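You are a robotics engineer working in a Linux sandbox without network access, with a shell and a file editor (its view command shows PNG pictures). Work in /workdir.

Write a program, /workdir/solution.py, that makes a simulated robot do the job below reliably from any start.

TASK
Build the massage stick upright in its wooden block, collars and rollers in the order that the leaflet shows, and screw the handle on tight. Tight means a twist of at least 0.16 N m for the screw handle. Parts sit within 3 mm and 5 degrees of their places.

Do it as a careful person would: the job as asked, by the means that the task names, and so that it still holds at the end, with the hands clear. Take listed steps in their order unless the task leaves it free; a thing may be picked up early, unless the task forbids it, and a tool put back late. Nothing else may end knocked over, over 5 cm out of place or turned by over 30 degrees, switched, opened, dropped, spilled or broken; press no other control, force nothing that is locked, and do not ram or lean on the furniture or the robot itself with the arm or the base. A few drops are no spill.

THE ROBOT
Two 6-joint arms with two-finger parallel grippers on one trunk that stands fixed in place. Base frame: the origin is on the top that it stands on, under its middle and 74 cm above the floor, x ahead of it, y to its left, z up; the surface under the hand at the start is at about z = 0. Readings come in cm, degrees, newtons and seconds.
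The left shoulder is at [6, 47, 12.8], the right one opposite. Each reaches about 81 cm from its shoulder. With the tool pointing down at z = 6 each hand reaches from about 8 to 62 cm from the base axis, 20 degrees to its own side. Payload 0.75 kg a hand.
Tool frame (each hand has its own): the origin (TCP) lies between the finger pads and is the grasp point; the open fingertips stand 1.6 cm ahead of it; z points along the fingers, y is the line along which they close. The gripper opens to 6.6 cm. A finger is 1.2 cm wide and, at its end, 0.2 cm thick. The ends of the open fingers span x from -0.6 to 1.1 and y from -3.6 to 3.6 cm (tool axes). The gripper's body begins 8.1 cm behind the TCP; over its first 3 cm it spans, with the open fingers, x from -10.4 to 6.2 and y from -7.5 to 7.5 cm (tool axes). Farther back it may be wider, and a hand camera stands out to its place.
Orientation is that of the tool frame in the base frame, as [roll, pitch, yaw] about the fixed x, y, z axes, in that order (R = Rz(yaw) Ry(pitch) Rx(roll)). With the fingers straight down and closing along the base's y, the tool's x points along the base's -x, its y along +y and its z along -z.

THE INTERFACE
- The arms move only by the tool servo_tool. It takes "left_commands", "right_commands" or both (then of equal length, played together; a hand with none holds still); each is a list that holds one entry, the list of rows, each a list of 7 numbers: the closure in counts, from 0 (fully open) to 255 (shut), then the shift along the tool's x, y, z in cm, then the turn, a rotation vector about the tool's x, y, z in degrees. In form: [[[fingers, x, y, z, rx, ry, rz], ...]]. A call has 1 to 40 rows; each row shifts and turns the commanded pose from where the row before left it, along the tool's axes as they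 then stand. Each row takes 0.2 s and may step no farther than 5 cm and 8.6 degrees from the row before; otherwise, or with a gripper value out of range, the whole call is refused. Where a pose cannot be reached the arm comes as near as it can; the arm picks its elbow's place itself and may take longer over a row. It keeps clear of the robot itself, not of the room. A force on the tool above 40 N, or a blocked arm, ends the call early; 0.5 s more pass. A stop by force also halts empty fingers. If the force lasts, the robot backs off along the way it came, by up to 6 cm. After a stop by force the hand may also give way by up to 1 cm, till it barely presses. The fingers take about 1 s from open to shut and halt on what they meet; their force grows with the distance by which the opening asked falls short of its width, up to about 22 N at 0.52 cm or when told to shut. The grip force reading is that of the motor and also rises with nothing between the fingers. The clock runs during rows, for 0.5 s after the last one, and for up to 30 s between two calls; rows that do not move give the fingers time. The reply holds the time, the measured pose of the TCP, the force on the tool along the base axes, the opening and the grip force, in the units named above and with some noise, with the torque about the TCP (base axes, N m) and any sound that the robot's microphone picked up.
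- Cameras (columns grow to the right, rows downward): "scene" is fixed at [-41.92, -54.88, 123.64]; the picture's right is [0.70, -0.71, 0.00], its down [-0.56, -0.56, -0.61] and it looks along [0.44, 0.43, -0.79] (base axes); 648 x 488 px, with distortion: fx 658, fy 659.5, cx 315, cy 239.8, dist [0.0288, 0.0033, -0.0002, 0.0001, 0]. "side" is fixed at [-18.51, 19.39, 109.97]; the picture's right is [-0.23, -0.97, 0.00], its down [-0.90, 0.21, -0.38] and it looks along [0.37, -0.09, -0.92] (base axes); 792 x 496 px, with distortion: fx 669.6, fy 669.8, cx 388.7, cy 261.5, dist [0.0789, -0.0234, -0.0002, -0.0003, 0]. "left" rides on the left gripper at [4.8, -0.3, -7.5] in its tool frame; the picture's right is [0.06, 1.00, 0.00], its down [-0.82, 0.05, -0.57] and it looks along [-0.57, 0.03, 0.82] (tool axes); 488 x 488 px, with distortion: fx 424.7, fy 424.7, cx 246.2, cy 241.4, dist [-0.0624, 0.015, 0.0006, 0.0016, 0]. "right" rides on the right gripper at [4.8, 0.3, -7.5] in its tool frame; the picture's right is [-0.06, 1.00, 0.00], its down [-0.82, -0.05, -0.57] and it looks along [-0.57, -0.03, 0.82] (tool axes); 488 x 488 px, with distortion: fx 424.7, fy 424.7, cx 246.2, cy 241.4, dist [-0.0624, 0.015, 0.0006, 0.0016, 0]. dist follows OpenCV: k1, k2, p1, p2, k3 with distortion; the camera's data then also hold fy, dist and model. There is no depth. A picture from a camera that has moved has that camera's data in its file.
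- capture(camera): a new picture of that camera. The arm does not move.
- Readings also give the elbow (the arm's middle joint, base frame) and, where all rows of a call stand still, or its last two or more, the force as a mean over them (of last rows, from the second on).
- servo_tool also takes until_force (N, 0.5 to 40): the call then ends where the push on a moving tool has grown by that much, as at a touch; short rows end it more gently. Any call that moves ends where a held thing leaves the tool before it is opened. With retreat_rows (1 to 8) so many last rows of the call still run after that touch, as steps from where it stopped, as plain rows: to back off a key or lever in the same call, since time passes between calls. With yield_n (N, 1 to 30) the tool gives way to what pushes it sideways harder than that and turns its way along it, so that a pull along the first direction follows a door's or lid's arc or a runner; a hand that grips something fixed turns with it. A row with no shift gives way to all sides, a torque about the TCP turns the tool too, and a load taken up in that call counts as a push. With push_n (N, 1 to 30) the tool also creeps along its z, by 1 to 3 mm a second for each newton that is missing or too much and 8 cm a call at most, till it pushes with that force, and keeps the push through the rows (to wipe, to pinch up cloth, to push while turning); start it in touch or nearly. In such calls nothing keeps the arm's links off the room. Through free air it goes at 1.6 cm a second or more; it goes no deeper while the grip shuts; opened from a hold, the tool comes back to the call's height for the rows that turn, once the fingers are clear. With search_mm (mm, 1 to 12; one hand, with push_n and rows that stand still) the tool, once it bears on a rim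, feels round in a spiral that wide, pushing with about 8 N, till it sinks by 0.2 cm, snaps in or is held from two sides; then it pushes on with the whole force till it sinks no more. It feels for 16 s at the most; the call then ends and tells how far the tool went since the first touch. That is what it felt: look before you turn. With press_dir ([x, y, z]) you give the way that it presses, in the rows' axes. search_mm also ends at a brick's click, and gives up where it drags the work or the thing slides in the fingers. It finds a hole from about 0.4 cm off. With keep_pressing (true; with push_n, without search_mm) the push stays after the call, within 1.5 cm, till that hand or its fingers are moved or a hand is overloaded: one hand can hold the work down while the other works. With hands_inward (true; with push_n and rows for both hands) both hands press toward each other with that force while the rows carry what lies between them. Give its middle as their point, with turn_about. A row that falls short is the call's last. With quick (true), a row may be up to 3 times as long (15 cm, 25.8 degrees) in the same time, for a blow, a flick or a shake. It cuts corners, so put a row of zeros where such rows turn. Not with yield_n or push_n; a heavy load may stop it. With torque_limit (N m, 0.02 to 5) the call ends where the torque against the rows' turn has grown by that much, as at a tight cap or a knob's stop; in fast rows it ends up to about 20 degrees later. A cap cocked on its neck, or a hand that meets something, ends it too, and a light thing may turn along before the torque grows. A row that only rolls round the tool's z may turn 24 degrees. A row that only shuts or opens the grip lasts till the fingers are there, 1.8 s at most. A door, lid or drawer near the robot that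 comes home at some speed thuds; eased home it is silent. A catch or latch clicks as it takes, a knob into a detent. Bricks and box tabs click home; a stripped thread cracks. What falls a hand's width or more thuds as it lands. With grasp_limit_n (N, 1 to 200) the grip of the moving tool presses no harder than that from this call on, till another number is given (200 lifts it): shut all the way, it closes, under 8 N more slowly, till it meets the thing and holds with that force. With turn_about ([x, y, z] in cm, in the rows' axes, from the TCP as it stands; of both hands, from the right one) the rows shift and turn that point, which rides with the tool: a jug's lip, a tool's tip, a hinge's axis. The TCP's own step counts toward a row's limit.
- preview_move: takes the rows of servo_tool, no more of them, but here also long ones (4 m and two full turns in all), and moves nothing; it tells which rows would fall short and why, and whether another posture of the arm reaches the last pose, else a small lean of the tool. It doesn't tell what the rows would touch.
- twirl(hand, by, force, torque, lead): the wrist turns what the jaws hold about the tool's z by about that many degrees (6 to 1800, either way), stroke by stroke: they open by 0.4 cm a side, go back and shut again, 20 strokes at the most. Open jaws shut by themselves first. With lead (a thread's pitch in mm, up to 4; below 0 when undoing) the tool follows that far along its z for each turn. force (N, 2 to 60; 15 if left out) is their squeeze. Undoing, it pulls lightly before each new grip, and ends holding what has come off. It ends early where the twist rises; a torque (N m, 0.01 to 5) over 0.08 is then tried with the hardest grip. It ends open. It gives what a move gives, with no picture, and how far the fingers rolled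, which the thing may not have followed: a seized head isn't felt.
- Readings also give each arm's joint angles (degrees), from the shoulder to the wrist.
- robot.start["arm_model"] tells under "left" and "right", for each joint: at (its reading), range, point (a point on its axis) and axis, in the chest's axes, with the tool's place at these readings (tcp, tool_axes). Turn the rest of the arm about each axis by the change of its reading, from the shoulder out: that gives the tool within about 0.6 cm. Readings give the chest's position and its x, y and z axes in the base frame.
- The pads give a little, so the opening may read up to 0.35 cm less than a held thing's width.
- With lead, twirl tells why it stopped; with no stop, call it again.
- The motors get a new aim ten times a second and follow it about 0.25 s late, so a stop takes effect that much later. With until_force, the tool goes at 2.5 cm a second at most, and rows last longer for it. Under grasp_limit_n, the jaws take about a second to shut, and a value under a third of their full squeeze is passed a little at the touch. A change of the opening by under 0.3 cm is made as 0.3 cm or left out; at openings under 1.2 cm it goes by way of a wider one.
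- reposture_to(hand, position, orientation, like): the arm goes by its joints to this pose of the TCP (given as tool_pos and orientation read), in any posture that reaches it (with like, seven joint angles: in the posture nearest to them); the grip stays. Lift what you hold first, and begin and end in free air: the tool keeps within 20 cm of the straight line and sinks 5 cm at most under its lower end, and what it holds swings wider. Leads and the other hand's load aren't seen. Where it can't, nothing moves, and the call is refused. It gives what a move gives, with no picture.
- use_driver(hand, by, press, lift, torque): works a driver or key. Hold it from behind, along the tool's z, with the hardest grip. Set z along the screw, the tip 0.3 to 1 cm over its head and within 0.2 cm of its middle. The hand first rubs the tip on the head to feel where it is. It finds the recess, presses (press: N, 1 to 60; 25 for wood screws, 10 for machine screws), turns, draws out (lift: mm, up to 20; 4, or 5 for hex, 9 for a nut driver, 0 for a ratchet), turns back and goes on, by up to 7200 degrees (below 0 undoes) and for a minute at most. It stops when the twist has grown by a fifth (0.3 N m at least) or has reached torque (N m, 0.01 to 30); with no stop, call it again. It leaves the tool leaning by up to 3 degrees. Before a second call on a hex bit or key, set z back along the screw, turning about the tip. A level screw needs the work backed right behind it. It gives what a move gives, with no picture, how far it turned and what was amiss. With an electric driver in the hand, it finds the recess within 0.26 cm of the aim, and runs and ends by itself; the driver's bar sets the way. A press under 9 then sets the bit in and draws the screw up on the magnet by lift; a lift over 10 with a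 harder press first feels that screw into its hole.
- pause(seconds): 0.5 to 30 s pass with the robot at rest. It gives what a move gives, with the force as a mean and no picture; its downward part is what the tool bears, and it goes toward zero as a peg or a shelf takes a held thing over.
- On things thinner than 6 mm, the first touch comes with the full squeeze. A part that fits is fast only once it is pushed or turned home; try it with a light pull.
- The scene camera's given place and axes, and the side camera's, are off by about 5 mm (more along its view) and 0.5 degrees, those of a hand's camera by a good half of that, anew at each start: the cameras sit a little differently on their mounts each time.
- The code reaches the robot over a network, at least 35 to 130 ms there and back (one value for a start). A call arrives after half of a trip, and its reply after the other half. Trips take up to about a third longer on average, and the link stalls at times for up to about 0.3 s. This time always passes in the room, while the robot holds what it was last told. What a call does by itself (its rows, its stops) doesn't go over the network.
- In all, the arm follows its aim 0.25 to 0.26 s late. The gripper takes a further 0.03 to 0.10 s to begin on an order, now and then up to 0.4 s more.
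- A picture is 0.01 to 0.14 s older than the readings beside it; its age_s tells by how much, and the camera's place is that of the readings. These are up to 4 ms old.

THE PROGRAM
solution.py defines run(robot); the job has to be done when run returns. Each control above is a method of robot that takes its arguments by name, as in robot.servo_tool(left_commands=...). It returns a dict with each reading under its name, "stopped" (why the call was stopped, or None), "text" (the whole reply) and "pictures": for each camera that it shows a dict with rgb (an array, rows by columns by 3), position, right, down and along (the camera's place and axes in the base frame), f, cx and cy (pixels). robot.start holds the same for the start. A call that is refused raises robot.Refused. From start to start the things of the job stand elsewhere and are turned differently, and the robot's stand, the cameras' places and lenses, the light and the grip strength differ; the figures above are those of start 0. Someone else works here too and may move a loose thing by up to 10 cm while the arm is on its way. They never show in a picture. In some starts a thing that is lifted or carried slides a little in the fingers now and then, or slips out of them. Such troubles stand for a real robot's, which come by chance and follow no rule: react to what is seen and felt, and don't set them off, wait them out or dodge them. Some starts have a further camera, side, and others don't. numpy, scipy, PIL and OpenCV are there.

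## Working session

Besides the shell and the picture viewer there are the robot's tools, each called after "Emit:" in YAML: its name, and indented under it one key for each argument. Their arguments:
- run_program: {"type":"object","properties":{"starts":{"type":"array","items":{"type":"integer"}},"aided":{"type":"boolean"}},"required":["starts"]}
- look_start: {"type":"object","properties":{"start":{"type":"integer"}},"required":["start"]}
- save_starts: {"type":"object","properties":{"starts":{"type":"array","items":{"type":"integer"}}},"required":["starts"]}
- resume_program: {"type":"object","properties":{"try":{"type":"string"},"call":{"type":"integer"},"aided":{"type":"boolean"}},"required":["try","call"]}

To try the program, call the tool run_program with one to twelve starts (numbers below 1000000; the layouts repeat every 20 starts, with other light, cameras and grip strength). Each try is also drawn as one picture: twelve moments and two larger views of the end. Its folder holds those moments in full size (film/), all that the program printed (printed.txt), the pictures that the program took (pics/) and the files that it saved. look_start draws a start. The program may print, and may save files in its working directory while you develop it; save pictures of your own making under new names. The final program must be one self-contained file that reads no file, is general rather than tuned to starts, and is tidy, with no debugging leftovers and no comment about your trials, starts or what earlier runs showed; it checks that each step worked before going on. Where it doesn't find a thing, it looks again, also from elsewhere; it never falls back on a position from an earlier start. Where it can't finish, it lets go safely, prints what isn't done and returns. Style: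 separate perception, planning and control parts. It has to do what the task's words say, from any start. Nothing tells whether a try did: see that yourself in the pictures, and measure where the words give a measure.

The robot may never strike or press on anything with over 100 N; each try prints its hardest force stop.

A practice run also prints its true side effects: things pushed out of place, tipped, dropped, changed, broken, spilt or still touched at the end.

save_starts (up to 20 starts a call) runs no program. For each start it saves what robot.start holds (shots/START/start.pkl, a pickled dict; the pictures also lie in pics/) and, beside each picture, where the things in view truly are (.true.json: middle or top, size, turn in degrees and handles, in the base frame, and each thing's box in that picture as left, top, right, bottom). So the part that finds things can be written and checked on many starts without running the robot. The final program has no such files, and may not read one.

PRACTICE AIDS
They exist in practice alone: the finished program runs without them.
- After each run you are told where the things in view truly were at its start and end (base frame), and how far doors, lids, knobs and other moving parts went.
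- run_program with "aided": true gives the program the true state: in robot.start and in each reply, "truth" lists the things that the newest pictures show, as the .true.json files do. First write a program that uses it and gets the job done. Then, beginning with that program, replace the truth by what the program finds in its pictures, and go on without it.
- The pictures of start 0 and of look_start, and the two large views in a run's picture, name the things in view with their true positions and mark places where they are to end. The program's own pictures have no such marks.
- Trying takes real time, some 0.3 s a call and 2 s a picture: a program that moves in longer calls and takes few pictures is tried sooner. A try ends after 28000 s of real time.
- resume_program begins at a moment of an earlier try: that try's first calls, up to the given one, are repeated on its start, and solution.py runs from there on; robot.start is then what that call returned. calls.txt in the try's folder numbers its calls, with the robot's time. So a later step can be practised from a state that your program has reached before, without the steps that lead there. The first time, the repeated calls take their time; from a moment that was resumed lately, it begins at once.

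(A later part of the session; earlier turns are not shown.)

```bash
cd /workdir && cat src/a_geometry.py src/d_control.py
```

```text
"""Threads the collars and rollers of a massage stick on its rod and screws the handle on tight.

Lengths are in cm, angles in degrees; a pose is a 4 x 4 matrix in the base frame.
"""
import itertools
from contextlib import suppress
from copy import copy
from dataclasses import dataclass

import cv2
import numpy as np
from scipy.optimize import least_squares
from scipy.sparse.csgraph import dijkstra
from scipy.spatial.transform import Rotation

# ======================================================================================
# The kit
# ======================================================================================

FLANGE, BULGE = 1.8, 1.25
# Each shape is a list of convex pieces, each piece a list of (distance along the axis from the
# middle, radius). A handle's axis points from its threaded mouth to its closed end; the "foot"
# is as much of the rod's own handle as shows above the block.
PROFILES = {
    "collar": [[(-0.5, 1.42), (-0.42, 1.5), (0.42, 1.5), (0.5, 1.42)]],
    "smooth": [[(-1.2, 1.8), (-1.05, 1.93), (-0.6, 2.04), (0.6, 2.04), (1.05, 1.93), (1.2, 1.8)]],
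    "ribbed": [[(-1.2, 1.8), (-0.9, 2.04), (0.9, 2.04), (1.2, 1.8)]],
    "knobbly": [[(-1.2, 1.75), (-0.65, 2.02), (0.65, 2.02), (1.2, 1.75)]],
    "handle": [[(-4.7, 1.7), (-4.6, FLANGE), (-3.95, FLANGE), (-3.85, 1.7)]] + [
        [(min(bulge + d, 4.7), 1.46 + 0.04 * np.cos(5 * d)) for d in (-0.7, -0.3, -0.15, 0, 0.15, 0.3, 0.7)]
        for bulge in np.arange(-2.93, 4.7, BULGE)],
    "foot": [[(2.8, 1.7), (2.7, FLANGE), (2.05, FLANGE), (1.95, 1.7)], [(1.95, 1.47), (-2.8, 1.47)]],
}
HALF = {"collar": 0.5, "smooth": 1.2, "ribbed": 1.2, "knobbly": 1.2, "handle": 4.7, "foot": 2.8}
RADIUS = {"collar": 1.5, "smooth": 2.05, "ribbed": 2.05, "knobbly": 2.05, "handle": 1.5, "foot": 1.5}
COLOUR = {"collar": "pale", "smooth": "pale", "ribbed": "teal", "knobbly": "orange", "handle": "dark", "foot": "dark"}
RINGS = ("collar", "smooth", "ribbed", "knobbly")
PLATE_HALF, PLATE_TOP = 6.0, 1.2
SOCKET_RADIUS, SOCKET_TOP = 3.25, 4.6
STACK_FOOT = 10.2
FOOT_MIDDLE = STACK_FOOT - HALF["foot"]
STUD_TOP = 28.0
# The handle's mouth over the last collar when it is set on the stud and when it is home; the turn in between.
GAP_SEATED, GAP_HOME, THREAD = 0.9, 0.2, 2200.0
PAGE_WIDTH, PAGE_HEIGHT, PAGE_LEAN, EASEL_DEPTH = 42.0, 30.0, 28.0, 19.3
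# The middles (across, up) of the leaflet's panels that add a roller, between those for the two collars.
ROLLER_PANELS = np.array([(10.0 * (panel % 4) - 15, 23.0 - 8.8 * (panel // 4)) for panel in range(2, 8)])
# The dark disc in the leaflet's last panel.
DISC, DISC_RADIUS = np.array([15.1, 5.0]), 3.5

# ======================================================================================
# Geometry
# ======================================================================================

UP = np.array([0.0, 0.0, 1.0])
FLAT = np.array([1.0, 1.0, 0.0])


class Setback(Exception):
    """A step did not work out."""


class NoWay(Setback):
    """No free path leads to a pose."""


def norm(v):
    return np.linalg.norm(v, axis=-1)


def unit(v):
    return np.asarray(v, float) / np.maximum(norm(v), 1e-9)[..., None]


def heading(v):
    return np.degrees(np.arctan2(v[1], v[0]))


def towards(angle):
    return np.array([np.cos(np.radians(angle)), np.sin(np.radians(angle)), 0.0])


def about(axis, angle):
    """Rotations about the x (0), y (1) or z (2) axis."""
    angle = np.radians(angle)
    i, j = (axis + 1) % 3, (axis + 2) % 3
    m = np.zeros(np.shape(angle) + (3, 3))
    m[..., axis, axis] = 1
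    m[..., i, i] = m[..., j, j] = np.cos(angle)
    m[..., j, i], m[..., i, j] = np.sin(angle), -np.sin(angle)
    return m


def rotation(vector):
    return Rotation.from_rotvec(vector, degrees=True).as_matrix()


def rotation_vector(matrix):
    return Rotation.from_matrix(matrix).as_rotvec(degrees=True)


def swing(a, b):
    """The smallest rotation that takes direction a to direction b."""
    normal = np.cross(a, b)
    return rotation(unit(normal) * np.degrees(np.arctan2(norm(normal), np.dot(a, b))))


def basis(axis):
    """A rotation whose third column is the given axis."""
    x = unit(np.cross([0.0, 1.0, 0.0] if abs(axis[2]) > 0.7 else UP, axis))
    return np.column_stack([x, np.cross(axis, x), axis])


def pose(position, axes=np.eye(3)):
    m = np.zeros(np.shape(position)[:-1] + (4, 4))
    m[..., :3, :3], m[..., :3, 3], m[..., 3, 3] = axes, position, 1
    return m


def carry(frame, points):
    return np.asarray(points) @ frame[:3, :3].T + frame[:3, 3]


def shifted(frame, offset):
    return pose(offset) @ frame


def pivoted(frame, axes, centre):
    return pose(centre - axes @ centre, axes) @ frame


def hand_axes(azimuth, tilt):
    """Fingers down, the camera's side facing azimuth, the fingertips swung that way by tilt."""
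    return about(2, azimuth) @ about(1, -tilt) @ np.diag([1.0, -1.0, -1.0])


def circle(count):
    a = np.arange(count) * 2 * np.pi / count
    return np.column_stack([np.cos(a), np.sin(a)])


def lathe(profile, count=72):
    return np.vstack([np.column_stack([r * circle(count), np.full(count, z)]) for z, r in profile])


def grid(*ranges):
    return np.array(list(itertools.product(*ranges)), float)


def best_first(entries):
    return sorted(entries, key=lambda entry: -entry[0])


@dataclass(eq=False)
class Part:
    kind: str
    centre: np.ndarray
    axis: np.ndarray
    quality: float = 1.0

    def moved(self, frame):
        return Part(self.kind, carry(frame, self.centre), frame[:3, :3] @ self.axis, self.quality)

    @property
    def mouth(self):
        return self.centre - HALF[self.kind] * self.axis

    @property
    def upright(self):
        return abs(self.axis[2]) > 0.7

    @property
    def rest(self):
        """The height of its middle over what it lies on."""
        extent = np.vstack(PROFILES[self.kind]) @ [self.axis[2], norm(self.axis[:2])]
        return extent.max() - 0.15 * (self.kind == "handle")

    def settled(self):
        """As it comes to lie on the table: a ring on its face, the handle on its side."""
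        part = Part(self.kind, self.centre * FLAT, unit(self.axis * FLAT) if self.kind == "handle" else UP)
        return part.moved(pose(part.rest * UP))


class Chain:
    """An arm's kinematics. Joints: heading, lean, elbow, forearm roll, wrist pitch, wrist roll."""

    MOVING = [0, 1, 3, 4, 5, 6]

    def __init__(self, model, chest):
        points = np.array(model["point"] + [model["tcp"]]) + chest
        self.shoulder = points[1]
        self.upper, self.fore, self.hand = norm(np.diff(points[[1, 3, 5, 7]], axis=0))
        sense = np.sign(model["axis"][0][2])
        rise = points[3] - points[1]
        crook = np.degrees(np.arctan2(rise @ towards(sense * model["at"][0]), rise[2])) - model["at"][1]
        self.sense, self.zero = np.array([sense, 1, 1, sense, 1, sense]), np.array([0, crook, -crook, 0, 0, 0])
        self.low, self.high = np.array(model["range"])[self.MOVING].T + self.zero
        self.low[2], self.low[4] = 12.0, 6.0

    def joints(self, readings):
        return np.array(readings)[self.MOVING] * self.sense + self.zero

    def links(self, q):
        """Elbow, wrist, tool pose and joint axes, for one posture or many."""
        q = np.moveaxis(q, -1, 0)
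        base = about(2, q[0])
        elbow = self.shoulder + self.upper * (base @ about(1, q[1]))[..., 2]
        fore = base @ about(1, q[1] + q[2]) @ about(2, q[3])
        wrist = elbow + self.fore * fore[..., 2]
        tool = fore @ about(1, q[4]) @ about(2, q[5])
        axes = [base[..., 2], base[..., 1], base[..., 1], fore[..., 2], fore[..., 1], tool[..., 2]]
        return elbow, wrist, pose(wrist + self.hand * tool[..., 2], tool), np.stack(axes, -2)

    def tool(self, q):
        return self.links(q)[2]

    def load(self, q):
        """The rough moment of the arm's weight about each joint, in N m."""
        elbow, wrist, tool, axes = self.links(q)
        hand = 0.09 * tool[..., :3, :3] @ [-1.2, 0.0, 8.0]
        fore = hand + 0.13 * (wrist - elbow)
        upper = fore + 0.22 * (elbow - self.shoulder)
        return np.sum(np.cross(UP, np.stack([upper, upper, fore, hand, hand, hand], -2)) * axes, -1)

    def solve(self, tool):
        """The elbow-up posture for a tool pose; the arm is stretched where it is out of reach."""
        x, y, z = tool[:3, 3] - self.hand * tool[:3, 2] - self.shoulder
        cosine = (x * x + y * y + z * z - self.upper ** 2 - self.fore ** 2) / (2 * self.upper * self.fore)
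        bend = np.arccos(np.clip(cosine, -1, 1))
        lean = np.arctan2(np.hypot(x, y), z) - np.arctan2(np.sin(bend), self.upper / self.fore + np.cos(bend))
        arm = np.degrees([np.arctan2(y, x), lean, bend])
        m = (about(2, arm[0]) @ about(1, arm[1] + arm[2])).T @ tool[:3, :3]
        wrist = [np.arctan2(m[1, 2], m[0, 2]), np.arccos(np.clip(m[2, 2], -1, 1)), np.arctan2(m[2, 1], -m[2, 0])]
        return np.r_[arm, np.degrees(wrist)]

    def slack(self, q):
        """How far the nearest joint is from its end."""
        return np.minimum(q - self.low, self.high - q).min()


# ======================================================================================
# Control
# ======================================================================================

SHUT = 255


def closure_for(width):
    return round(SHUT * (1 - width / OPEN))


def camera_pose(picture):
    axes = np.column_stack([picture[name] for name in ("right", "down", "along")])
    return pose(picture["position"], Rotation.from_matrix(axes).as_matrix())


class Link:
    """The robot and its newest readings."""

    def __init__(self, robot):
        self.robot, self.reply = robot, robot.start

    def ask(self, control, **arguments):
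        try:
            return getattr(self.robot, control)(**arguments)
        except self.robot.Refused as refusal:
            raise Setback(f"a call was refused: {refusal}") from refusal

    def move(self, **arguments):
        self.reply = self.ask("servo_tool", **arguments)
        return self.reply["stopped"]


class Arm:
    """One arm, moved by where its tool truly is. Every move is told as a step from the measured pose."""

    def __init__(self, link, side):
        self.link, self.side = link, side
        self.chain = Chain(link.reply["arm_model"][side], link.reply["chest position"])
        self.calibration = Calibration(self.chain, np.linalg.inv(self.measured) @ camera_pose(self.picture()))
        self.closure, self.load, self.wood = 0, None, None

    def reading(self, name):
        return np.array(self.link.reply[f"{self.side}_{name}"], float)

    @property
    def measured(self):
        return pose(self.reading("tool_pos"), Rotation.from_euler("xyz", self.reading("orientation"), True).as_matrix())

    @property
    def posture(self):
        return self.calibration.true(self.chain.solve(self.measured))

    @property
    def tool(self):
        return self.chain.tool(self.posture)

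    def picture(self):
        return self.link.ask("capture", camera=self.side)["pictures"][self.side]

    def read_at(self, picture):
        return self.chain.solve(camera_pose(picture) @ np.linalg.inv(self.calibration.nominal))

    def view(self, picture, past_load=True):
        view = View(picture, self.calibration.camera(self.read_at(picture)), self.wood)
        view.tool = view.frame @ np.linalg.inv(self.calibration.mount)
        for finger in fingers(self.reading("grip_width") + 0.1 * (self.closure == SHUT)):
            view.hide(carry(view.tool, finger))
        if self.load and past_load:
            view.hide(surface(self.load.moved(view.tool)))
        seen_view(view)  #D
        return view

    def commands(self, postures):
        tools = [self.measured] + list(self.chain.tool(self.calibration.read(np.array(postures))))
        steps = [np.linalg.inv(a) @ b for a, b in zip(tools, tools[1:])]
        return [[self.closure] + np.r_[step[:3, 3], rotation_vector(step[:3, :3])].round(3).tolist() for step in steps]

    def play(self, postures, **options):
        """Runs through the postures, one a row. Gives why the arm was stopped, or None."""
        rows = self.commands(postures)
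        for first in range(0, len(rows), 40):
            if stopped := self.link.move(**{f"{self.side}_commands": [rows[first:first + 40]]}, **options):
                return stopped
        return None

    def admits(self, tool):
        """Whether the robot, which keeps well clear of its own body, lets the hand come down to that pose."""
        inner = shifted(tool, 0.4 * unit((self.chain.shoulder - tool[:3, 3]) * FLAT))
        way = [*np.linspace(self.posture, self.chain.solve(backed(tool, APPROACH)), 4)[1:], self.chain.solve(inner)]
        text = self.link.ask("preview_move", **{f"{self.side}_commands": [self.commands(way)]})["text"]
        log('    admits', tool[:3, 3], tool[2, :3], text[:200].replace('short by', 'off'))  #D
        return not ("body" in text and "no clear posture" in text)

    def rows(self, posture_at, step, turn):
        """Postures along a way from 0 to 1, so close that no row shifts or turns the tool too far."""
        count = 1
        while True:
            postures = np.array([posture_at(t) for t in np.linspace(0, 1, count + 1)])
            tools = self.chain.tool(postures)
            turns = norm(rotation_vector(np.swapaxes(tools[:-1, :3, :3], 1, 2) @ tools[1:, :3, :3]))
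            excess = max(norm(np.diff(tools[:, :3, 3], axis=0)).max() / step, turns.max() / turn)
            if excess <= 1:
                return list(postures[1:])
            count = int(count * excess) + 1

    def sweep(self, corners):
        """Runs through the corners of a path in joint space, and a little way back if it is stopped."""
        postures = [q for a, b in zip(corners, corners[1:]) for q in self.rows(lambda t: a + t * (b - a), 3.0, 7.5)]
        stopped = self.play(postures)
        if stopped:
            passed = [corners[0]] + postures[:np.argmin(norm(postures - self.posture))]
            self.play(self.rows(lambda t: self.posture + t * (passed[-2:][0] - self.posture), 2.0, 6.0))
        self.expect_free(stopped)

    def rise(self, height):
        """Leans back till the hand is that high."""
        goal = self.posture
        while self.chain.tool(goal)[2, 3] < height and goal[1] > -45:
            goal = goal - [0, 1, 0.3 * np.sign(goal[2] - 50), 0, 0.5 * np.sign(goal[4] - 100), 0]
        self.sweep([self.posture, goal])

    def straight(self, goal, step):
        start = self.tool
        shift, turn = goal[:3, 3] - start[:3, 3], rotation_vector(goal[:3, :3] @ start[:3, :3].T)
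        return self.rows(lambda t: self.chain.solve(pose(start[:3, 3] + t * shift, rotation(t * turn) @ start[:3, :3])),
                         step, 6.0)

    def line(self, goal):
        self.expect_free(self.play(self.straight(goal, 2.0)))

    def arc(self, goal, centre, pace, **options):
        """Swings to the pose round an upright axis through the centre."""
        start = self.tool
        turn = rotation_vector(goal[:3, :3] @ start[:3, :3].T)
        drift = goal[:3, 3] - pivoted(start, rotation(turn), centre)[:3, 3]
        return self.play(self.rows(
            lambda t: self.chain.solve(shifted(pivoted(start, rotation(t * turn), centre), t * drift)), 2.0, pace), **options)

    def expect_free(self, stopped):
        if stopped:
            raise Setback(f"the {self.side} arm was stopped: {stopped}")

    def miss(self, goal):
        return goal[:3, 3] - self.tool[:3, 3]

    def settle(self, goal, tolerance, tries=4):
        """Goes to the pose and steps on by what is missing, as the joints' friction holds the arm back."""
        for _ in range(tries):
            if norm(self.miss(goal)) < tolerance and norm(rotation_vector(goal[:3, :3].T @ self.tool[:3, :3])) < 2:
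                break
            self.line(goal)
            log('      settle', self.miss(goal), self.chain.solve(goal) - self.posture)  #D

    def creep(self, goal, way, step, patience=1.3):
        """Closes in on the pose in short steps along a line. Gives how far short of it the arm was held up."""
        lag, stopped = 0.0, None
        while (left := self.miss(goal) @ way) > 0.08 and lag < patience and not stopped:
            stride, aside = min(step, left + 0.04), self.miss(goal) - left * way
            stopped = self.play(self.straight(shifted(goal, (stride - left) * way - 0.35 * aside), 0.3))
            lag = max(lag + stride - (left - self.miss(goal) @ way), 0)
            log('      creep', self.miss(goal) - (self.miss(goal) @ way) * way, round(self.miss(goal) @ way, 2), 'lag', round(lag, 2), self.reading('force'))  #D
        return left

    def grip(self, closure, **options):
        self.closure = closure
        self.play([self.posture] * 3, **options)
        return self.reading("grip_width")

    def grips(self, kind):
        widest = 2 * max(RADIUS[kind], FLANGE * (kind == "handle"))
        return self.closure == SHUT and 2 * RADIUS[kind] - 0.7 < self.reading("grip_width") < widest + 0.25
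```

```bash
cd /workdir && cat src/b_perception.py
```

```text
# ======================================================================================
# Perception
# ======================================================================================

SHAPES = {kind: [lathe(piece) for piece in pieces] for kind, pieces in PROFILES.items()}
OPEN = 6.6
PAD = np.array([0.3, 0.0, 0.6])
# The finger on the tool's +y side, from its inner face; first the two corners of its tip.
FINGER = np.array([(0.96, 0, 1.35), (0, 0, 1.4), (-0.85, 0, -6.3), (2.6, 1.7, -5), (-2.3, 2.4, -5)])


def fingers(width):
    return [(FINGER + [0, width / 2, 0]) * [1, side, 1] for side in (-1, 1)]


def surface(part):
    return carry(pose(part.centre, basis(part.axis)), np.vstack(SHAPES[part.kind]))


def wood_colour(pictures):
    """The table's colour as one camera shows it."""
    rgb = np.vstack([picture["rgb"][::4, ::4].reshape(-1, 3) for picture in pictures]) + 4.0
    red, blue = np.log(rgb[:, 0] / rgb[:, 1]), np.log(rgb[:, 2] / rgb[:, 1])
    wood = (red > 0.18) & (red < 0.55) & (blue < -0.26) & (blue > -0.8) & (rgb[:, 1] > 40)
    if wood.mean() < 0.03:
        raise Setback("the camera does not show the table")
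    return np.median(rgb[wood], 0)


def sample(image, pixels):
    """The image between its pixels; zero outside it."""
    flat = np.asarray(pixels, np.float32).reshape(1, -1, 2)
    image = np.asarray(image, np.float32)
    runs = [cv2.remap(image, flat[:, k:k + 30000], None, cv2.INTER_LINEAR)[0] for k in range(0, flat.shape[1], 30000)]
    return np.concatenate(runs).reshape(np.shape(pixels)[:-1] + image.shape[2:])


def blobs(mask, least):
    """The pixels of each connected patch of the mask."""
    mask = cv2.morphologyEx(mask.astype(np.uint8), cv2.MORPH_OPEN, np.ones((3, 3)))
    count, labels, stats, _ = cv2.connectedComponentsWithStats(mask)
    return [np.argwhere(labels == k)[:, ::-1] for k in range(1, count) if stats[k, 4] >= least]


class View:
    """A picture with its camera's pose. Its colours are judged against the table's wood."""

    def __init__(self, picture, frame, wood):
        self.frame = frame
        self.focal = np.array([picture["f"], picture.get("fy", picture["f"])])
        self.middle = np.array([picture["cx"], picture["cy"]])
        self.dist = np.array(picture.get("dist", np.zeros(5)), float)
        self.tint = (cv2.GaussianBlur(picture["rgb"].astype(np.float32), (0, 0), 0.8) + 4) / np.float32(wood)
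        r, self.grey, b = cv2.split(self.tint)
        red, blue = np.log(r / self.grey), np.log(b / self.grey)
        self.cool = (self.grey + b - 2 * r) / (1 + self.grey)
        teal = -1.4 * red - blue > 0.35
        plain = np.where(teal, 0, 1.6 * blue - 1.2 * red)
        self.masks = {"orange": 1.6 * red - 1.8 * blue > 0.5, "teal": teal,
                      "pale": (plain > 0.45) & (self.grey > 0.55), "dark": (plain > 0.25) & (self.grey < 0.75)}
        self.masks["wood"] = ~np.any(list(self.masks.values()), 0)
        self.masks["plain"] = (plain > 0.3) & (self.grey > 0.3)
        self.clear = np.ones(r.shape, np.uint8)
        self.rgb, self.wood = picture["rgb"], wood  #D
        self.dbg = []  #D

    @property
    def position(self):
        return self.frame[:3, 3]

    def contrast(self, colour):
        """An image in which things of that colour stand out brightly from wood."""
        if colour == "dark":
            return np.minimum(self.cool, 0.15) - np.minimum(self.grey, 1.0)
        return {"orange": -self.cool, "white": 0.3 * self.grey}.get(colour, self.cool)

    def project(self, points):
        local = (np.asarray(points, float) - self.position) @ self.frame[:3, :3]
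        depth = np.maximum(local[..., 2], 0.1)
        x, y = local[..., 0] / depth, local[..., 1] / depth
        k1, k2, p1, p2, k3 = self.dist
        r = np.minimum(x * x + y * y, 2.0)
        gain = 1 + r * (k1 + r * (k2 + r * k3)) + np.clip(2 * p1 * y + 2 * p2 * x, -0.1, 0.1)
        return np.stack([x * gain + p2 * r, y * gain + p1 * r], -1) * self.focal + self.middle

    def rays(self, pixels):
        flat = (np.asarray(pixels, float) - self.middle) / self.focal
        ideal = cv2.undistortPoints(flat.reshape(-1, 1, 2), np.eye(3), self.dist).reshape(flat.shape)
        return unit(np.concatenate([ideal, np.ones_like(ideal[..., :1])], -1)) @ self.frame[:3, :3].T

    def on_level(self, rays, height):
        return self.position + rays * (height - self.position[2]) / np.minimum(rays[..., 2:], -1e-3)

    def scale(self, point):
        """Pixels per cm at a point."""
        return self.focal[0] / max((point - self.position) @ self.frame[:3, 2], 3.0)

    def hide(self, points, margin=5):
        """Marks what lies behind a convex thing as not seen."""
        points = points[(points - self.position) @ self.frame[:3, 2] > -2.0]
        if len(points):
            hull = cv2.convexHull(np.int32(self.project(points)))
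            cv2.fillConvexPoly(self.clear, hull, 0)
            cv2.polylines(self.clear, [hull], True, 0, 2 * margin)

    def without(self, things):
        view = copy(self)
        view.clear = self.clear.copy()
        for points in things:
            view.hide(points, 1)
        return view


def share(views, colour, points):
    """For each point, the share of the views seeing it in which it has that colour."""
    hits, seen = 0.0, 0.3
    for view in views:
        both = sample(np.dstack([view.masks[colour] & view.clear, view.clear]), view.project(points))
        hits, seen = hits + both[..., 0], seen + both[..., 1]
    return hits / seen


def outline(view, part, count=90):
    """Points of the part that lie on its silhouette, and the outward normals there in the picture."""
    pieces = [carry(pose(part.centre, basis(part.axis)), piece) for piece in SHAPES[part.kind]]
    hulls = [piece[cv2.convexHull(np.float32(view.project(piece)), returnPoints=False)[:, 0]] for piece in pieces]
    polygons, points, normals = [view.project(hull) @ [1, 1j] for hull in hulls], [], []
    for hull in hulls:
        loop = np.vstack([hull, hull[:1]])
        length = np.r_[0, np.cumsum(norm(np.cross(np.diff(loop, axis=0), unit(hull - view.position))))]
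        before, here, after = (np.column_stack([np.interp((np.arange(count) + lead) / count * length[-1], length, c)
                                                for c in loop.T]) for lead in (0.1, 0.5, 0.9))
        keep, pixels = np.ones(count, bool), view.project(here) @ [1, 1j]
        for other, corners in zip(hulls, polygons):
            if other is not hull:
                keep &= np.imag((pixels[:, None] - corners) * np.conj(np.roll(corners, -1) - corners)).min(1) < 0
        points.append(here[keep])
        normals.append((unit(view.project(after) - view.project(before))[:, ::-1] * [1, -1])[keep])
    return np.vstack(points), np.vstack(normals)


def find_edges(layers, starts, normals, reach):
    """Along each normal, the steepest fall of the first layer that has the second on its inner side."""
    steps = np.arange(-reach - 3, reach + 2.01, 0.5)
    value, inside, clear = np.moveaxis(sample(layers, starts[:, None] + normals[:, None] * steps[:, None]), 2, 0)
    fall = value[:, 2:-6] - value[:, 8:]
    merit = fall * (inside[:, :-8] > 0.4) * (clear[:, 8:] > 0.9) * (1 - 0.3 * (steps[5:-3] / reach) ** 2)
    lines, best = np.arange(len(starts)), np.argmax(merit[:, 1:-1], 1) + 1
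    before, at, after = (fall[lines, best + k] for k in (-1, 0, 1))
    shift = np.clip(0.5 * (after - before) / np.maximum(2 * at - before - after, 1e-6), -1, 1)
    return starts + normals * (steps[5:-3][best] + 0.5 * shift)[:, None], merit[lines, best] > 0.06


def fit_part(view, part, turns=(), reach=0.7, colour=None, needed=0.35):
    """Moves a part, and turns it about the given axes, till its silhouette lies on the picture's edges.

    The quality of the result is the share of its visible outline on which edges were found; at
    least the needed share of the outline counts as visible.
    """
    own = COLOUR[part.kind]
    inside = (view.masks[own] | view.masks["plain"] & (own in ("pale", "dark"))) & view.clear
    layers = np.float32(np.dstack([view.contrast(colour or own), inside, view.clear]))
    turns = np.reshape(turns, (-1, 3))
    for span in (reach, 0.6 * reach, 0.25, 0.15):
        points, normals = outline(view, part)
        pixels, scale = view.project(points), view.scale(part.centre)
        visible = sample(view.clear, pixels + 2 * normals) > 0.9
        edges, found = find_edges(layers, pixels, normals, max(2, round(span * scale)))
        found &= visible
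        if found.sum() < 18:
            return Part(part.kind, part.centre, part.axis, 0.0)
        points, normals, edges, centre = points[found], normals[found], edges[found], part.centre
        slack = 0.4 + scale * {"knobbly": 0.08, "handle": 0.03, "foot": 0.03}.get(part.kind, 0.012)

        def motion(x):
            return shifted(pivoted(np.eye(4), rotation(x[3:] @ turns), centre), x[:3])

        def misfit(x):
            return np.sum((view.project(carry(motion(x), points)) - edges) * normals, 1) / slack

        x = least_squares(lambda x: np.r_[misfit(x), 0.3 * x[:3], 0.1 * x[3:]], np.zeros(3 + len(turns)),
                          loss="soft_l1" if span == reach else "cauchy", ftol=1e-4).x
        part = part.moved(motion(x))
    part.quality = np.sum(np.abs(misfit(x)) < 2) / max(visible.sum(), needed * len(visible))
    view.dbg.append((edges, view.project(outline(view, part)[0])))  #D
    return part


def looks_right(view, ring):
    """Whether a ring shows its bore where that should be in sight, and is as white or as grey as its kind."""
    facing = ring.axis @ unit(view.position - ring.centre)
    face = pose(ring.centre, basis(np.sign(facing) * ring.axis)) @ pose(HALF[ring.kind] * UP)
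    bore, rim, body, table = (sample(view.grey, view.project(points)) for points in (
        carry(face, lathe([(-0.15, 0.3)], 8)), carry(face, lathe([(0, 1.05)], 12)),
        0.75 * surface(ring) + 0.25 * ring.centre, ring.centre + lathe([(0, 4.0)], 24)))
    low, high = {"collar": (1.35, np.inf), "smooth": (0, 1.7)}.get(ring.kind, (0, np.inf))
    whiteness = np.percentile(body, 85) / np.clip(np.percentile(table, 60), 0.6, 1.2)
    return low < whiteness < high and (abs(facing) < 0.35 or bore.min() < 0.8 * np.median(rim))


def bore_merit(view, ring):
    """How well the two rims of the bore's chamfer lie on edges of the picture."""
    half = HALF[ring.kind] * np.sign(ring.axis @ (view.position - ring.centre))
    rims = [(z, radius + side) for side in (-0.05, 0.05) for z, radius in ((half, 0.71), (half - 0.15 * np.sign(half), 0.56))]
    inner, outer = sample(view.grey, view.project(carry(pose(ring.centre, basis(ring.axis)), lathe(rims)))).reshape(2, -1)
    return np.tanh(12 * np.abs(outer - inner) / (outer + inner + 0.1)).mean()


def fit_load(view, load):
    """A part between the fingers, which may have slid, and swung about the line from pad to pad."""
    def swung(part, angles, centre):
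        return [part.moved(pivoted(np.eye(4), rotation(angle * view.tool[:3, 1]), centre)) for angle in angles]

    pad = carry(view.tool, PAD)
    starts = swung(load, (0, -20, 20, -40, 40, -60, 60), pad)
    if load.kind == "handle":
        # Its bulges repeat, so a fit that has shifted along the axis has to be clearly better.
        fits, overhang = [fit_part(view, start, basis(start.axis).T[:2]) for start in starts], (load.centre - pad) @ load.axis
        return max(fits, key=lambda fit: fit.quality - 0.25 * abs((fit.centre - pad) @ fit.axis - overhang))
    starts += [load.moved(pose(slide * load.axis)) for slide in (-1.2, 1.2)]
    fit = max((fit_part(view, start) for start in starts), key=lambda fit: fit.quality)
    for angles in (range(-80, 81, 2), range(-8, 9)):
        fit = fit_part(view, max(swung(fit, angles, fit.centre), key=lambda ring: bore_merit(view, ring)), reach=0.3)
    if HALF[load.kind] * norm(np.cross(fit.axis, load.axis)) < 0.1:
        fit.axis = load.axis
    return fit


def guesses(kind, spots):
    """How parts of that kind may lie in a patch of their colour: for each part, the ways to try."""
    spread, ways = np.linalg.eigh(np.cov(spots.T))
    width, length = 4 * np.sqrt(np.abs(spread[1:])) / RADIUS[kind]
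    centre, across, along = spots.mean(0), ways[:, 1], ways[:, 2]
    if kind == "handle":
        shifts, axes = (0,) if 1.4 < width < 4.7 and 3.0 < length < 13 else (), [along, -along, UP, -UP]
    else:
        shifts = () if width < 0.6 or length > 6 else (0,) if length < 3.4 else (-1, 1)
        axes = [UP, across, along] + [unit(UP + way) for way in (across, -across, along, -along)]
    return [[Part(kind, centre + shift * RADIUS[kind] * along, axis) for axis in axes] for shift in shifts]


def best_fit(view, ways, tolerance):
    """Of the ways in which one part may lie, the one that suits the view best, as a list of one or none."""
    fits = []
    for guess in ways:
        handle, flat = guess.kind == "handle", guess.axis[2] == 1
        part = fit_part(view, guess, UP if handle or flat else basis(guess.axis).T[:2], needed=0.8)
        height = abs(part.centre[2] - part.rest) - (PLATE_TOP if part.centre[2] > part.rest else 0)
        if part.quality > 0.65 and height < tolerance * view.position[2] and (handle or looks_right(view, part)):
            doubt = 0 if abs(part.axis[2]) > 0.88 else 0.15 if abs(part.axis[2]) < 0.25 else 0.3
            fits.append((part.quality - doubt + (0 if handle else bore_merit(view, part)), part))
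            if flat and fits[0][0] > 1.3:
                break
            if not (flat or handle):
                part.axis, part.quality = part.axis if doubt else UP, 0.74 * part.quality
    return [part for _, part in best_first(fits)[:1]]


def find_parts(view, kinds=RINGS + ("handle",), tolerance=0.08):
    """The parts on the table. Their distance, judged by their size, may be off by that share."""
    found = []
    for kind in kinds:
        for pixels in blobs(view.masks[COLOUR[kind]] & view.clear, 150):
            spots = view.on_level(view.rays(pixels[::1 + len(pixels) // 1500]), min(HALF[kind], RADIUS[kind]))
            found += [part for ways in guesses(kind, spots) for part in best_fit(view, ways, tolerance)]
    return found


def find_foot(views, spots, stack_top):
    """Among spots on the table, the one where a slim column of that height hides the wood in every view."""
    heights = np.linspace(6.0, stack_top - 0.5, 6)
    around = share(views, "wood", spots[:, None] + lathe([(height, 4.0) for height in heights], 6)).mean(1)
    merits = around - 2 * share(views, "wood", spots[:, None] + grid([0], [0], heights)).max(1)
    log('foot', merits.max(), spots[np.argmax(merits)], np.max(merits * (norm(spots - spots[np.argmax(merits)]) > 4)))  #D
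    if merits.max() < 0.4:
        return None
    peak = (merits > merits.max() - 0.1) & (norm(spots - spots[np.argmax(merits)]) < 3)
    foot = Part("foot", spots[peak].mean(0) + FOOT_MIDDLE * UP, UP)
    if stack_top > STACK_FOOT:
        return foot
    fits = [(view, fit_part(view, foot, reach=1.2)) for view in views]
    places = [view.on_level(unit(fit.centre - view.position), FOOT_MIDDLE) for view, fit in fits if fit.quality > 0.5]
    return Part("foot", np.median(places, 0), UP) if places else None


def find_plate(views, foot):
    """The pose of the block's square plate, from the edges that surround the foot."""
    side = grid([PLATE_HALF - 0.4, PLATE_HALF + 0.7], np.arange(-5, 5.1), [PLATE_TOP]).reshape(2, -1, 3)

    def contrast(angle):
        rim = np.stack([side @ about(2, angle + 90 * k).T for k in range(4)], 1) + foot.centre * FLAT
        total = 0.0
        for view in views:
            pixels = view.project(rim)
            inner, outer = sample(view.grey / view.tint[..., 0], pixels)
            total += np.sum(np.where(np.abs(inner - outer) < 0.2, inner - outer, 0) * sample(view.clear, pixels).min(0))
        return total

    return pose(foot.centre * FLAT, about(2, max(np.arange(0, 90, 3.0), key=contrast)))


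def page_points(places, spots):
    """Spots (across, up) of the leaflet's page for each place (x, y of its lower edge, facing)."""
    across, up = np.transpose(spots)
    lean = np.radians(PAGE_LEAN)
    local = np.column_stack([-np.where(up > 0, up * np.sin(lean), up), across, np.maximum(up, 0) * np.cos(lean)])
    return local @ np.swapaxes(about(2, places[..., 2]), -1, -2) + (places * FLAT)[..., None, :]


def disc_merit(views, places, gap=0.6):
    dark = share(views, "dark", page_points(places, DISC + max(0.85 * DISC_RADIUS - gap, 0.5) * circle(10)))
    pale = share(views, "pale", page_points(places, DISC + (DISC_RADIUS + min(gap, 1.2)) * circle(10)))
    return np.mean(dark * pale, -1)


def find_leaflet(views, places):
    """The place at which the page's pale edge borders on wood and its dark disc on pale paper."""
    def merit(places, gap):
        edge = PAGE_WIDTH / 2
        inner, outer = (np.vstack([grid(np.linspace(-18, 18, 8), [way * gap]),
                                   grid([way * gap - edge, edge - way * gap], [2, 5, 8, 11])]) for way in (1, -1))
        pale = share(views, "pale", page_points(places, np.vstack([inner, grid([-10, 0, 10], [12, 22])])))
        rim = pale[:, :16] * share(views, "wood", page_points(places, outer))
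        return (rim.mean(1) + 0.5 * disc_merit(views, places, gap)) * pale[:, 16:].mean(1)

    middles = share(views, "pale", page_points(places, [(-12, 4), (8, 4), (-9, 14), (0, 14), (9, 14)])).mean(1)
    places = places[np.argsort(-middles)[:4000]]
    for gap, step in ((3.0, 1.0), (1.5, 0.4), (0.6, 0.15), (0.3, 0.0)):
        merits = merit(places, gap)
        best = places[np.argmax(merits)]
        places = best + grid(*[np.arange(-4, 5)] * 3) * step * [1, 1, 2]
    log('leaflet', best, merits.max(), disc_merit(views, best))  #D
    return best if merits.max() > 0.15 else None


def read_panel(view, place, middle):
    """The roller that the panel round that spot of the page adds, or None where the view does not show it."""
    window = view.project(page_points(place, middle + grid(*[np.linspace(-2.4, 2.4, 25)] * 2))).reshape(25, 25, 2)
    paper = sample(view.masks["pale"] & view.clear, window)
    if sample(view.clear, window).min() < 0.5 or paper[:, [0, -1]].mean() < 0.9:
        return None
    patch = sample(view.tint, window)
    patch = cv2.blur(patch / np.percentile(patch, 75, axis=(0, 1)), (7, 7)).reshape(-1, 3)
    red, green, _ = patch[np.argmin(patch.sum(1))]
    log('panel', middle, red, green)  #D
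    if not 0.12 < green < 0.58:
        return None
    return "knobbly" if red > 1.28 * green else "ribbed" if red < 0.83 * green else "smooth"


def read_roller(views, place, middle):
    """The roller that a panel adds, if that reading leads by two views."""
    votes = [read_panel(view, place, middle) for view in views]
    second, first = sorted(RINGS, key=votes.count)[-2:]
    return first if votes.count(first) >= votes.count(second) + 2 else None


def find_stud(view, guess):
    """The rod's tip, which shows from straight above as concentric edges."""
    offsets = 0.025 * grid(*[np.arange(-96, 97)] * 2, [0]).reshape(193, 193, 3)
    pixels = view.project(guess + offsets)
    across, along = np.gradient(sample(np.log(view.tint), pixels), 0.025, axis=(0, 1))
    slope = np.sum((across + 1j * along) ** 2, -1) * sample(view.clear, pixels)
    slope /= np.abs(slope) + 4.0
    spokes = offsets[72:-72, 72:-72] @ [1, 1j, 0]
    rims = sum(np.exp(-((np.abs(spokes) - radius) / 0.045) ** 2) for radius in (0.3, 0.4, 0.49))
    kernel = rims / rims.sum() * np.exp(2j * np.angle(spokes))
    merit = sum(cv2.filter2D(part(slope).copy(), -1, part(kernel).copy()) for part in (np.real, np.imag))
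    merit *= norm(offsets) < 1.8
    stud = guess + offsets.reshape(-1, 3)[np.argmax(merit)]
    log('    stud', stud, stud - guess, merit.max())  #D
    view.dbg.append((view.project(stud[None]), view.project(stud + lathe([(0, 0.7)], 24))))  #D
    return stud if merit.max() > 0.25 else None


def handle_gap(view, top):
    """The height of the handle's mouth over the collar whose upper face is at top; None without a handle.

    It is measured from the collar's lower edge to the dark groove over the handle's flange.
    """
    if share([view], "dark", top + grid([0], [0], np.arange(3, 9))).mean() < 0.5:
        return None
    heights = np.arange(-2.2, 4.2, 0.025)
    fronts = top + about(2, np.arange(-15, 16, 3)) @ unit((view.position - top) * FLAT) * RADIUS["collar"]
    _, green, blue = sample(np.log(view.tint), view.project(fronts[:, None] + heights[:, None] * UP)).mean(0).T
    collar = heights[4 + np.argmax((blue[8:] - blue[:-8]) * (heights[4:-4] < -0.2))]
    gaps = heights[8:] - collar - 2.07
    return gaps[np.argmax(np.where(np.abs(gaps - GAP_SEATED) < 1.0, green[:-8] - 3 * green[8:], -np.inf))]


def lies_on_stack(view, place):
    """Whether a view from the side shows the ring at that place of the rod."""
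    fit = fit_part(view, place, reach=0.9, colour="white" if place.kind == "collar" else None)
    sight = fit.centre - view.position
    centre = view.position + sight * norm((place.centre - view.position) * FLAT) / norm(sight * FLAT)
    face = share([view], COLOUR[place.kind], centre + lathe([(HALF[place.kind], RADIUS[place.kind] - 0.45)], 16))
    log('    on stack', fit.quality, centre - place.centre, face.mean() * 1.3)  #D
    return abs(centre[2] - place.centre[2]) < 0.7 and face.mean() > 0.5


def find_fingertips(views):
    """The pixels of the two open fingers' foremost corners, from what is dark in all of the views."""
    dark = np.percentile([view.grey - view.cool for view in views], 75, axis=0) < 0.65
    height, width = dark.shape
    tips = []
    for side in (1, -1):
        patches = [p for p in blobs(dark, height * width // 50) if side * (p[:, 0].mean() - width / 2) < 0]
        if not patches:
            raise Setback("the camera does not show its fingers")
        pixels = max(patches, key=len)
        tips.append(pixels[np.argmax(pixels @ [0.7 * side, -1])])
    return np.array(tips)


class Twist:
    """The twist between the two hands, in N m beyond what their wrists feel while the handle runs freely.

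    The handle is tight once both wrists have felt a lasting twist and it has been turned on for a few steps.
    """

    BEARING, LASTING, LIMIT, STEPS = 0.13, 0.2, 0.42, 8

    def __init__(self):
        self.idle, self.felt, self.bearing = [], [], 0

    def note(self, torques, stopped=None):
        twists = torques - np.median(self.idle or [torques], 0)
        if twists.min() < self.BEARING:
            self.idle.append(torques)
        self.bearing = self.STEPS if stopped or twists.min() > self.BEARING else max(self.bearing - 1, 0)
        self.felt = self.felt + [twists] if self.bearing and not stopped else []
        log('      twist', torques, twists, self.bearing, len(self.felt), [(a.reading('force'), float(a.reading('grip_width')), float(a.reading('grasp_force'))) for a in _S['job'].arms])  #D

    @property
    def tight(self):
        lasting = max((np.mean(self.felt[k:k + 3], 0).min() for k in range(len(self.felt) - 2)), default=0)
        return lasting > (self.LASTING if len(self.felt) >= self.STEPS else self.LIMIT)


class Calibration:
    """Where an arm's tool and camera truly are, given what its motors read."""

    # Expected sizes of: joint offsets, joint sag under load, the camera's shift and turn on its mount.
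    SPREAD = np.array([1.5, 1.5, 1.5, 4, 3, 3, 1e-3, 0.1, 0.2, 1, 1, 1e-3, 0.3, 0.3, 0.3, 0.4, 0.4, 0.4])

    def __init__(self, chain, mount):
        self.chain, self.nominal = chain, mount
        self.errors = np.zeros(len(self.SPREAD))
        self.tip_rays = None
        self.sightings = []

    @property
    def mount(self):
        return pose(self.errors[12:15]) @ self.nominal @ pose(np.zeros(3), rotation(self.errors[15:]))

    def true(self, read):
        return read + self.errors[:6] - self.errors[6:12] * self.chain.load(read)

    def read(self, true):
        return 2 * true - self.true(true)

    def camera(self, read):
        return self.chain.tool(self.true(read)) @ self.mount

    def note(self, read, view, parts):
        self.sightings += [(read, carry(np.linalg.inv(view.frame), part.centre), RINGS.index(part.kind))
                           for part in parts if part.kind in RINGS and part.upright and part.quality > 0.75]

    def set_tips(self, rays):
        """Places the camera on its mount by the directions in which it sees the fingertips."""
        def misfit(errors):
            self.errors = errors
            return self.own_misfit()

        self.tip_rays = rays
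        self.errors = least_squares(misfit, 0 * self.errors).x

    def own_misfit(self):
        tips = carry(np.linalg.inv(self.mount), [finger[0] for finger in fingers(OPEN)])
        return np.r_[self.errors / self.SPREAD, np.ravel(unit(tips) - self.tip_rays) / 0.004]


def calibrate(calibrations, radii):
    """Adjusts the arms till each ring lies on the table, and at one place, in all its sightings.

    Sightings closer together than a radius count as one ring; the radii are tried in turn.
    """
    reads = [np.array([sighting[0] for sighting in c.sightings]).reshape(-1, 6) for c in calibrations]
    if sum(map(len, reads)) < 6:
        raise Setback("too few of the parts are in sight")
    local, kinds = (np.array([sighting[k] for c in calibrations for sighting in c.sightings]) for k in (1, 2))
    rest, noise = np.array([HALF[kind] for kind in RINGS])[kinds], 0.04 + 0.0015 * norm(local)

    def landed(x):
        for c, errors in zip(calibrations, np.split(x[len(RINGS):], len(calibrations))):
            c.errors = errors * c.SPREAD
        cameras = np.concatenate([c.camera(read) for c, read in zip(calibrations, reads)])
        sights = np.einsum("nij,nj->ni", cameras[:, :3, :3], local)
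        stretch = (rest - cameras[:, 2, 3]) / sights[:, 2]
        return cameras[:, :2, 3] + sights[:, :2] * stretch[:, None], stretch - 1 - 0.015 * x[kinds]

    def misfit(x):
        spots, stretch = landed(x)
        seen = np.r_[np.ravel((spots - mean @ spots) / noise[:, None]), stretch / 0.012]
        tamed = np.sign(seen) * 2 * np.sqrt(np.log1p(seen ** 2 / 4))
        return np.concatenate([tamed, x[:len(RINGS)]] + [c.own_misfit() for c in calibrations])

    x = np.concatenate([np.zeros(len(RINGS))] + [c.errors / c.SPREAD for c in calibrations])
    for radius in radii:
        spots = landed(x)[0]
        mean = ((norm(spots[:, None] - spots) <= radius) & (kinds[:, None] == kinds)) / noise ** 2
        mean /= mean.sum(1, keepdims=True)
        x = least_squares(misfit, x, ftol=1e-4).x
    landed(x)
    spots, stretch = landed(x)  #D
    log('calib', len(kinds), 'size', 0.015 * x[:4] * 100, 'xy med/90', np.percentile(norm(spots - mean @ spots), [50, 90]), 'range%', 100 * np.median(np.abs(stretch)))  #D
    for c in calibrations: log('   ', c.errors)  #D
```

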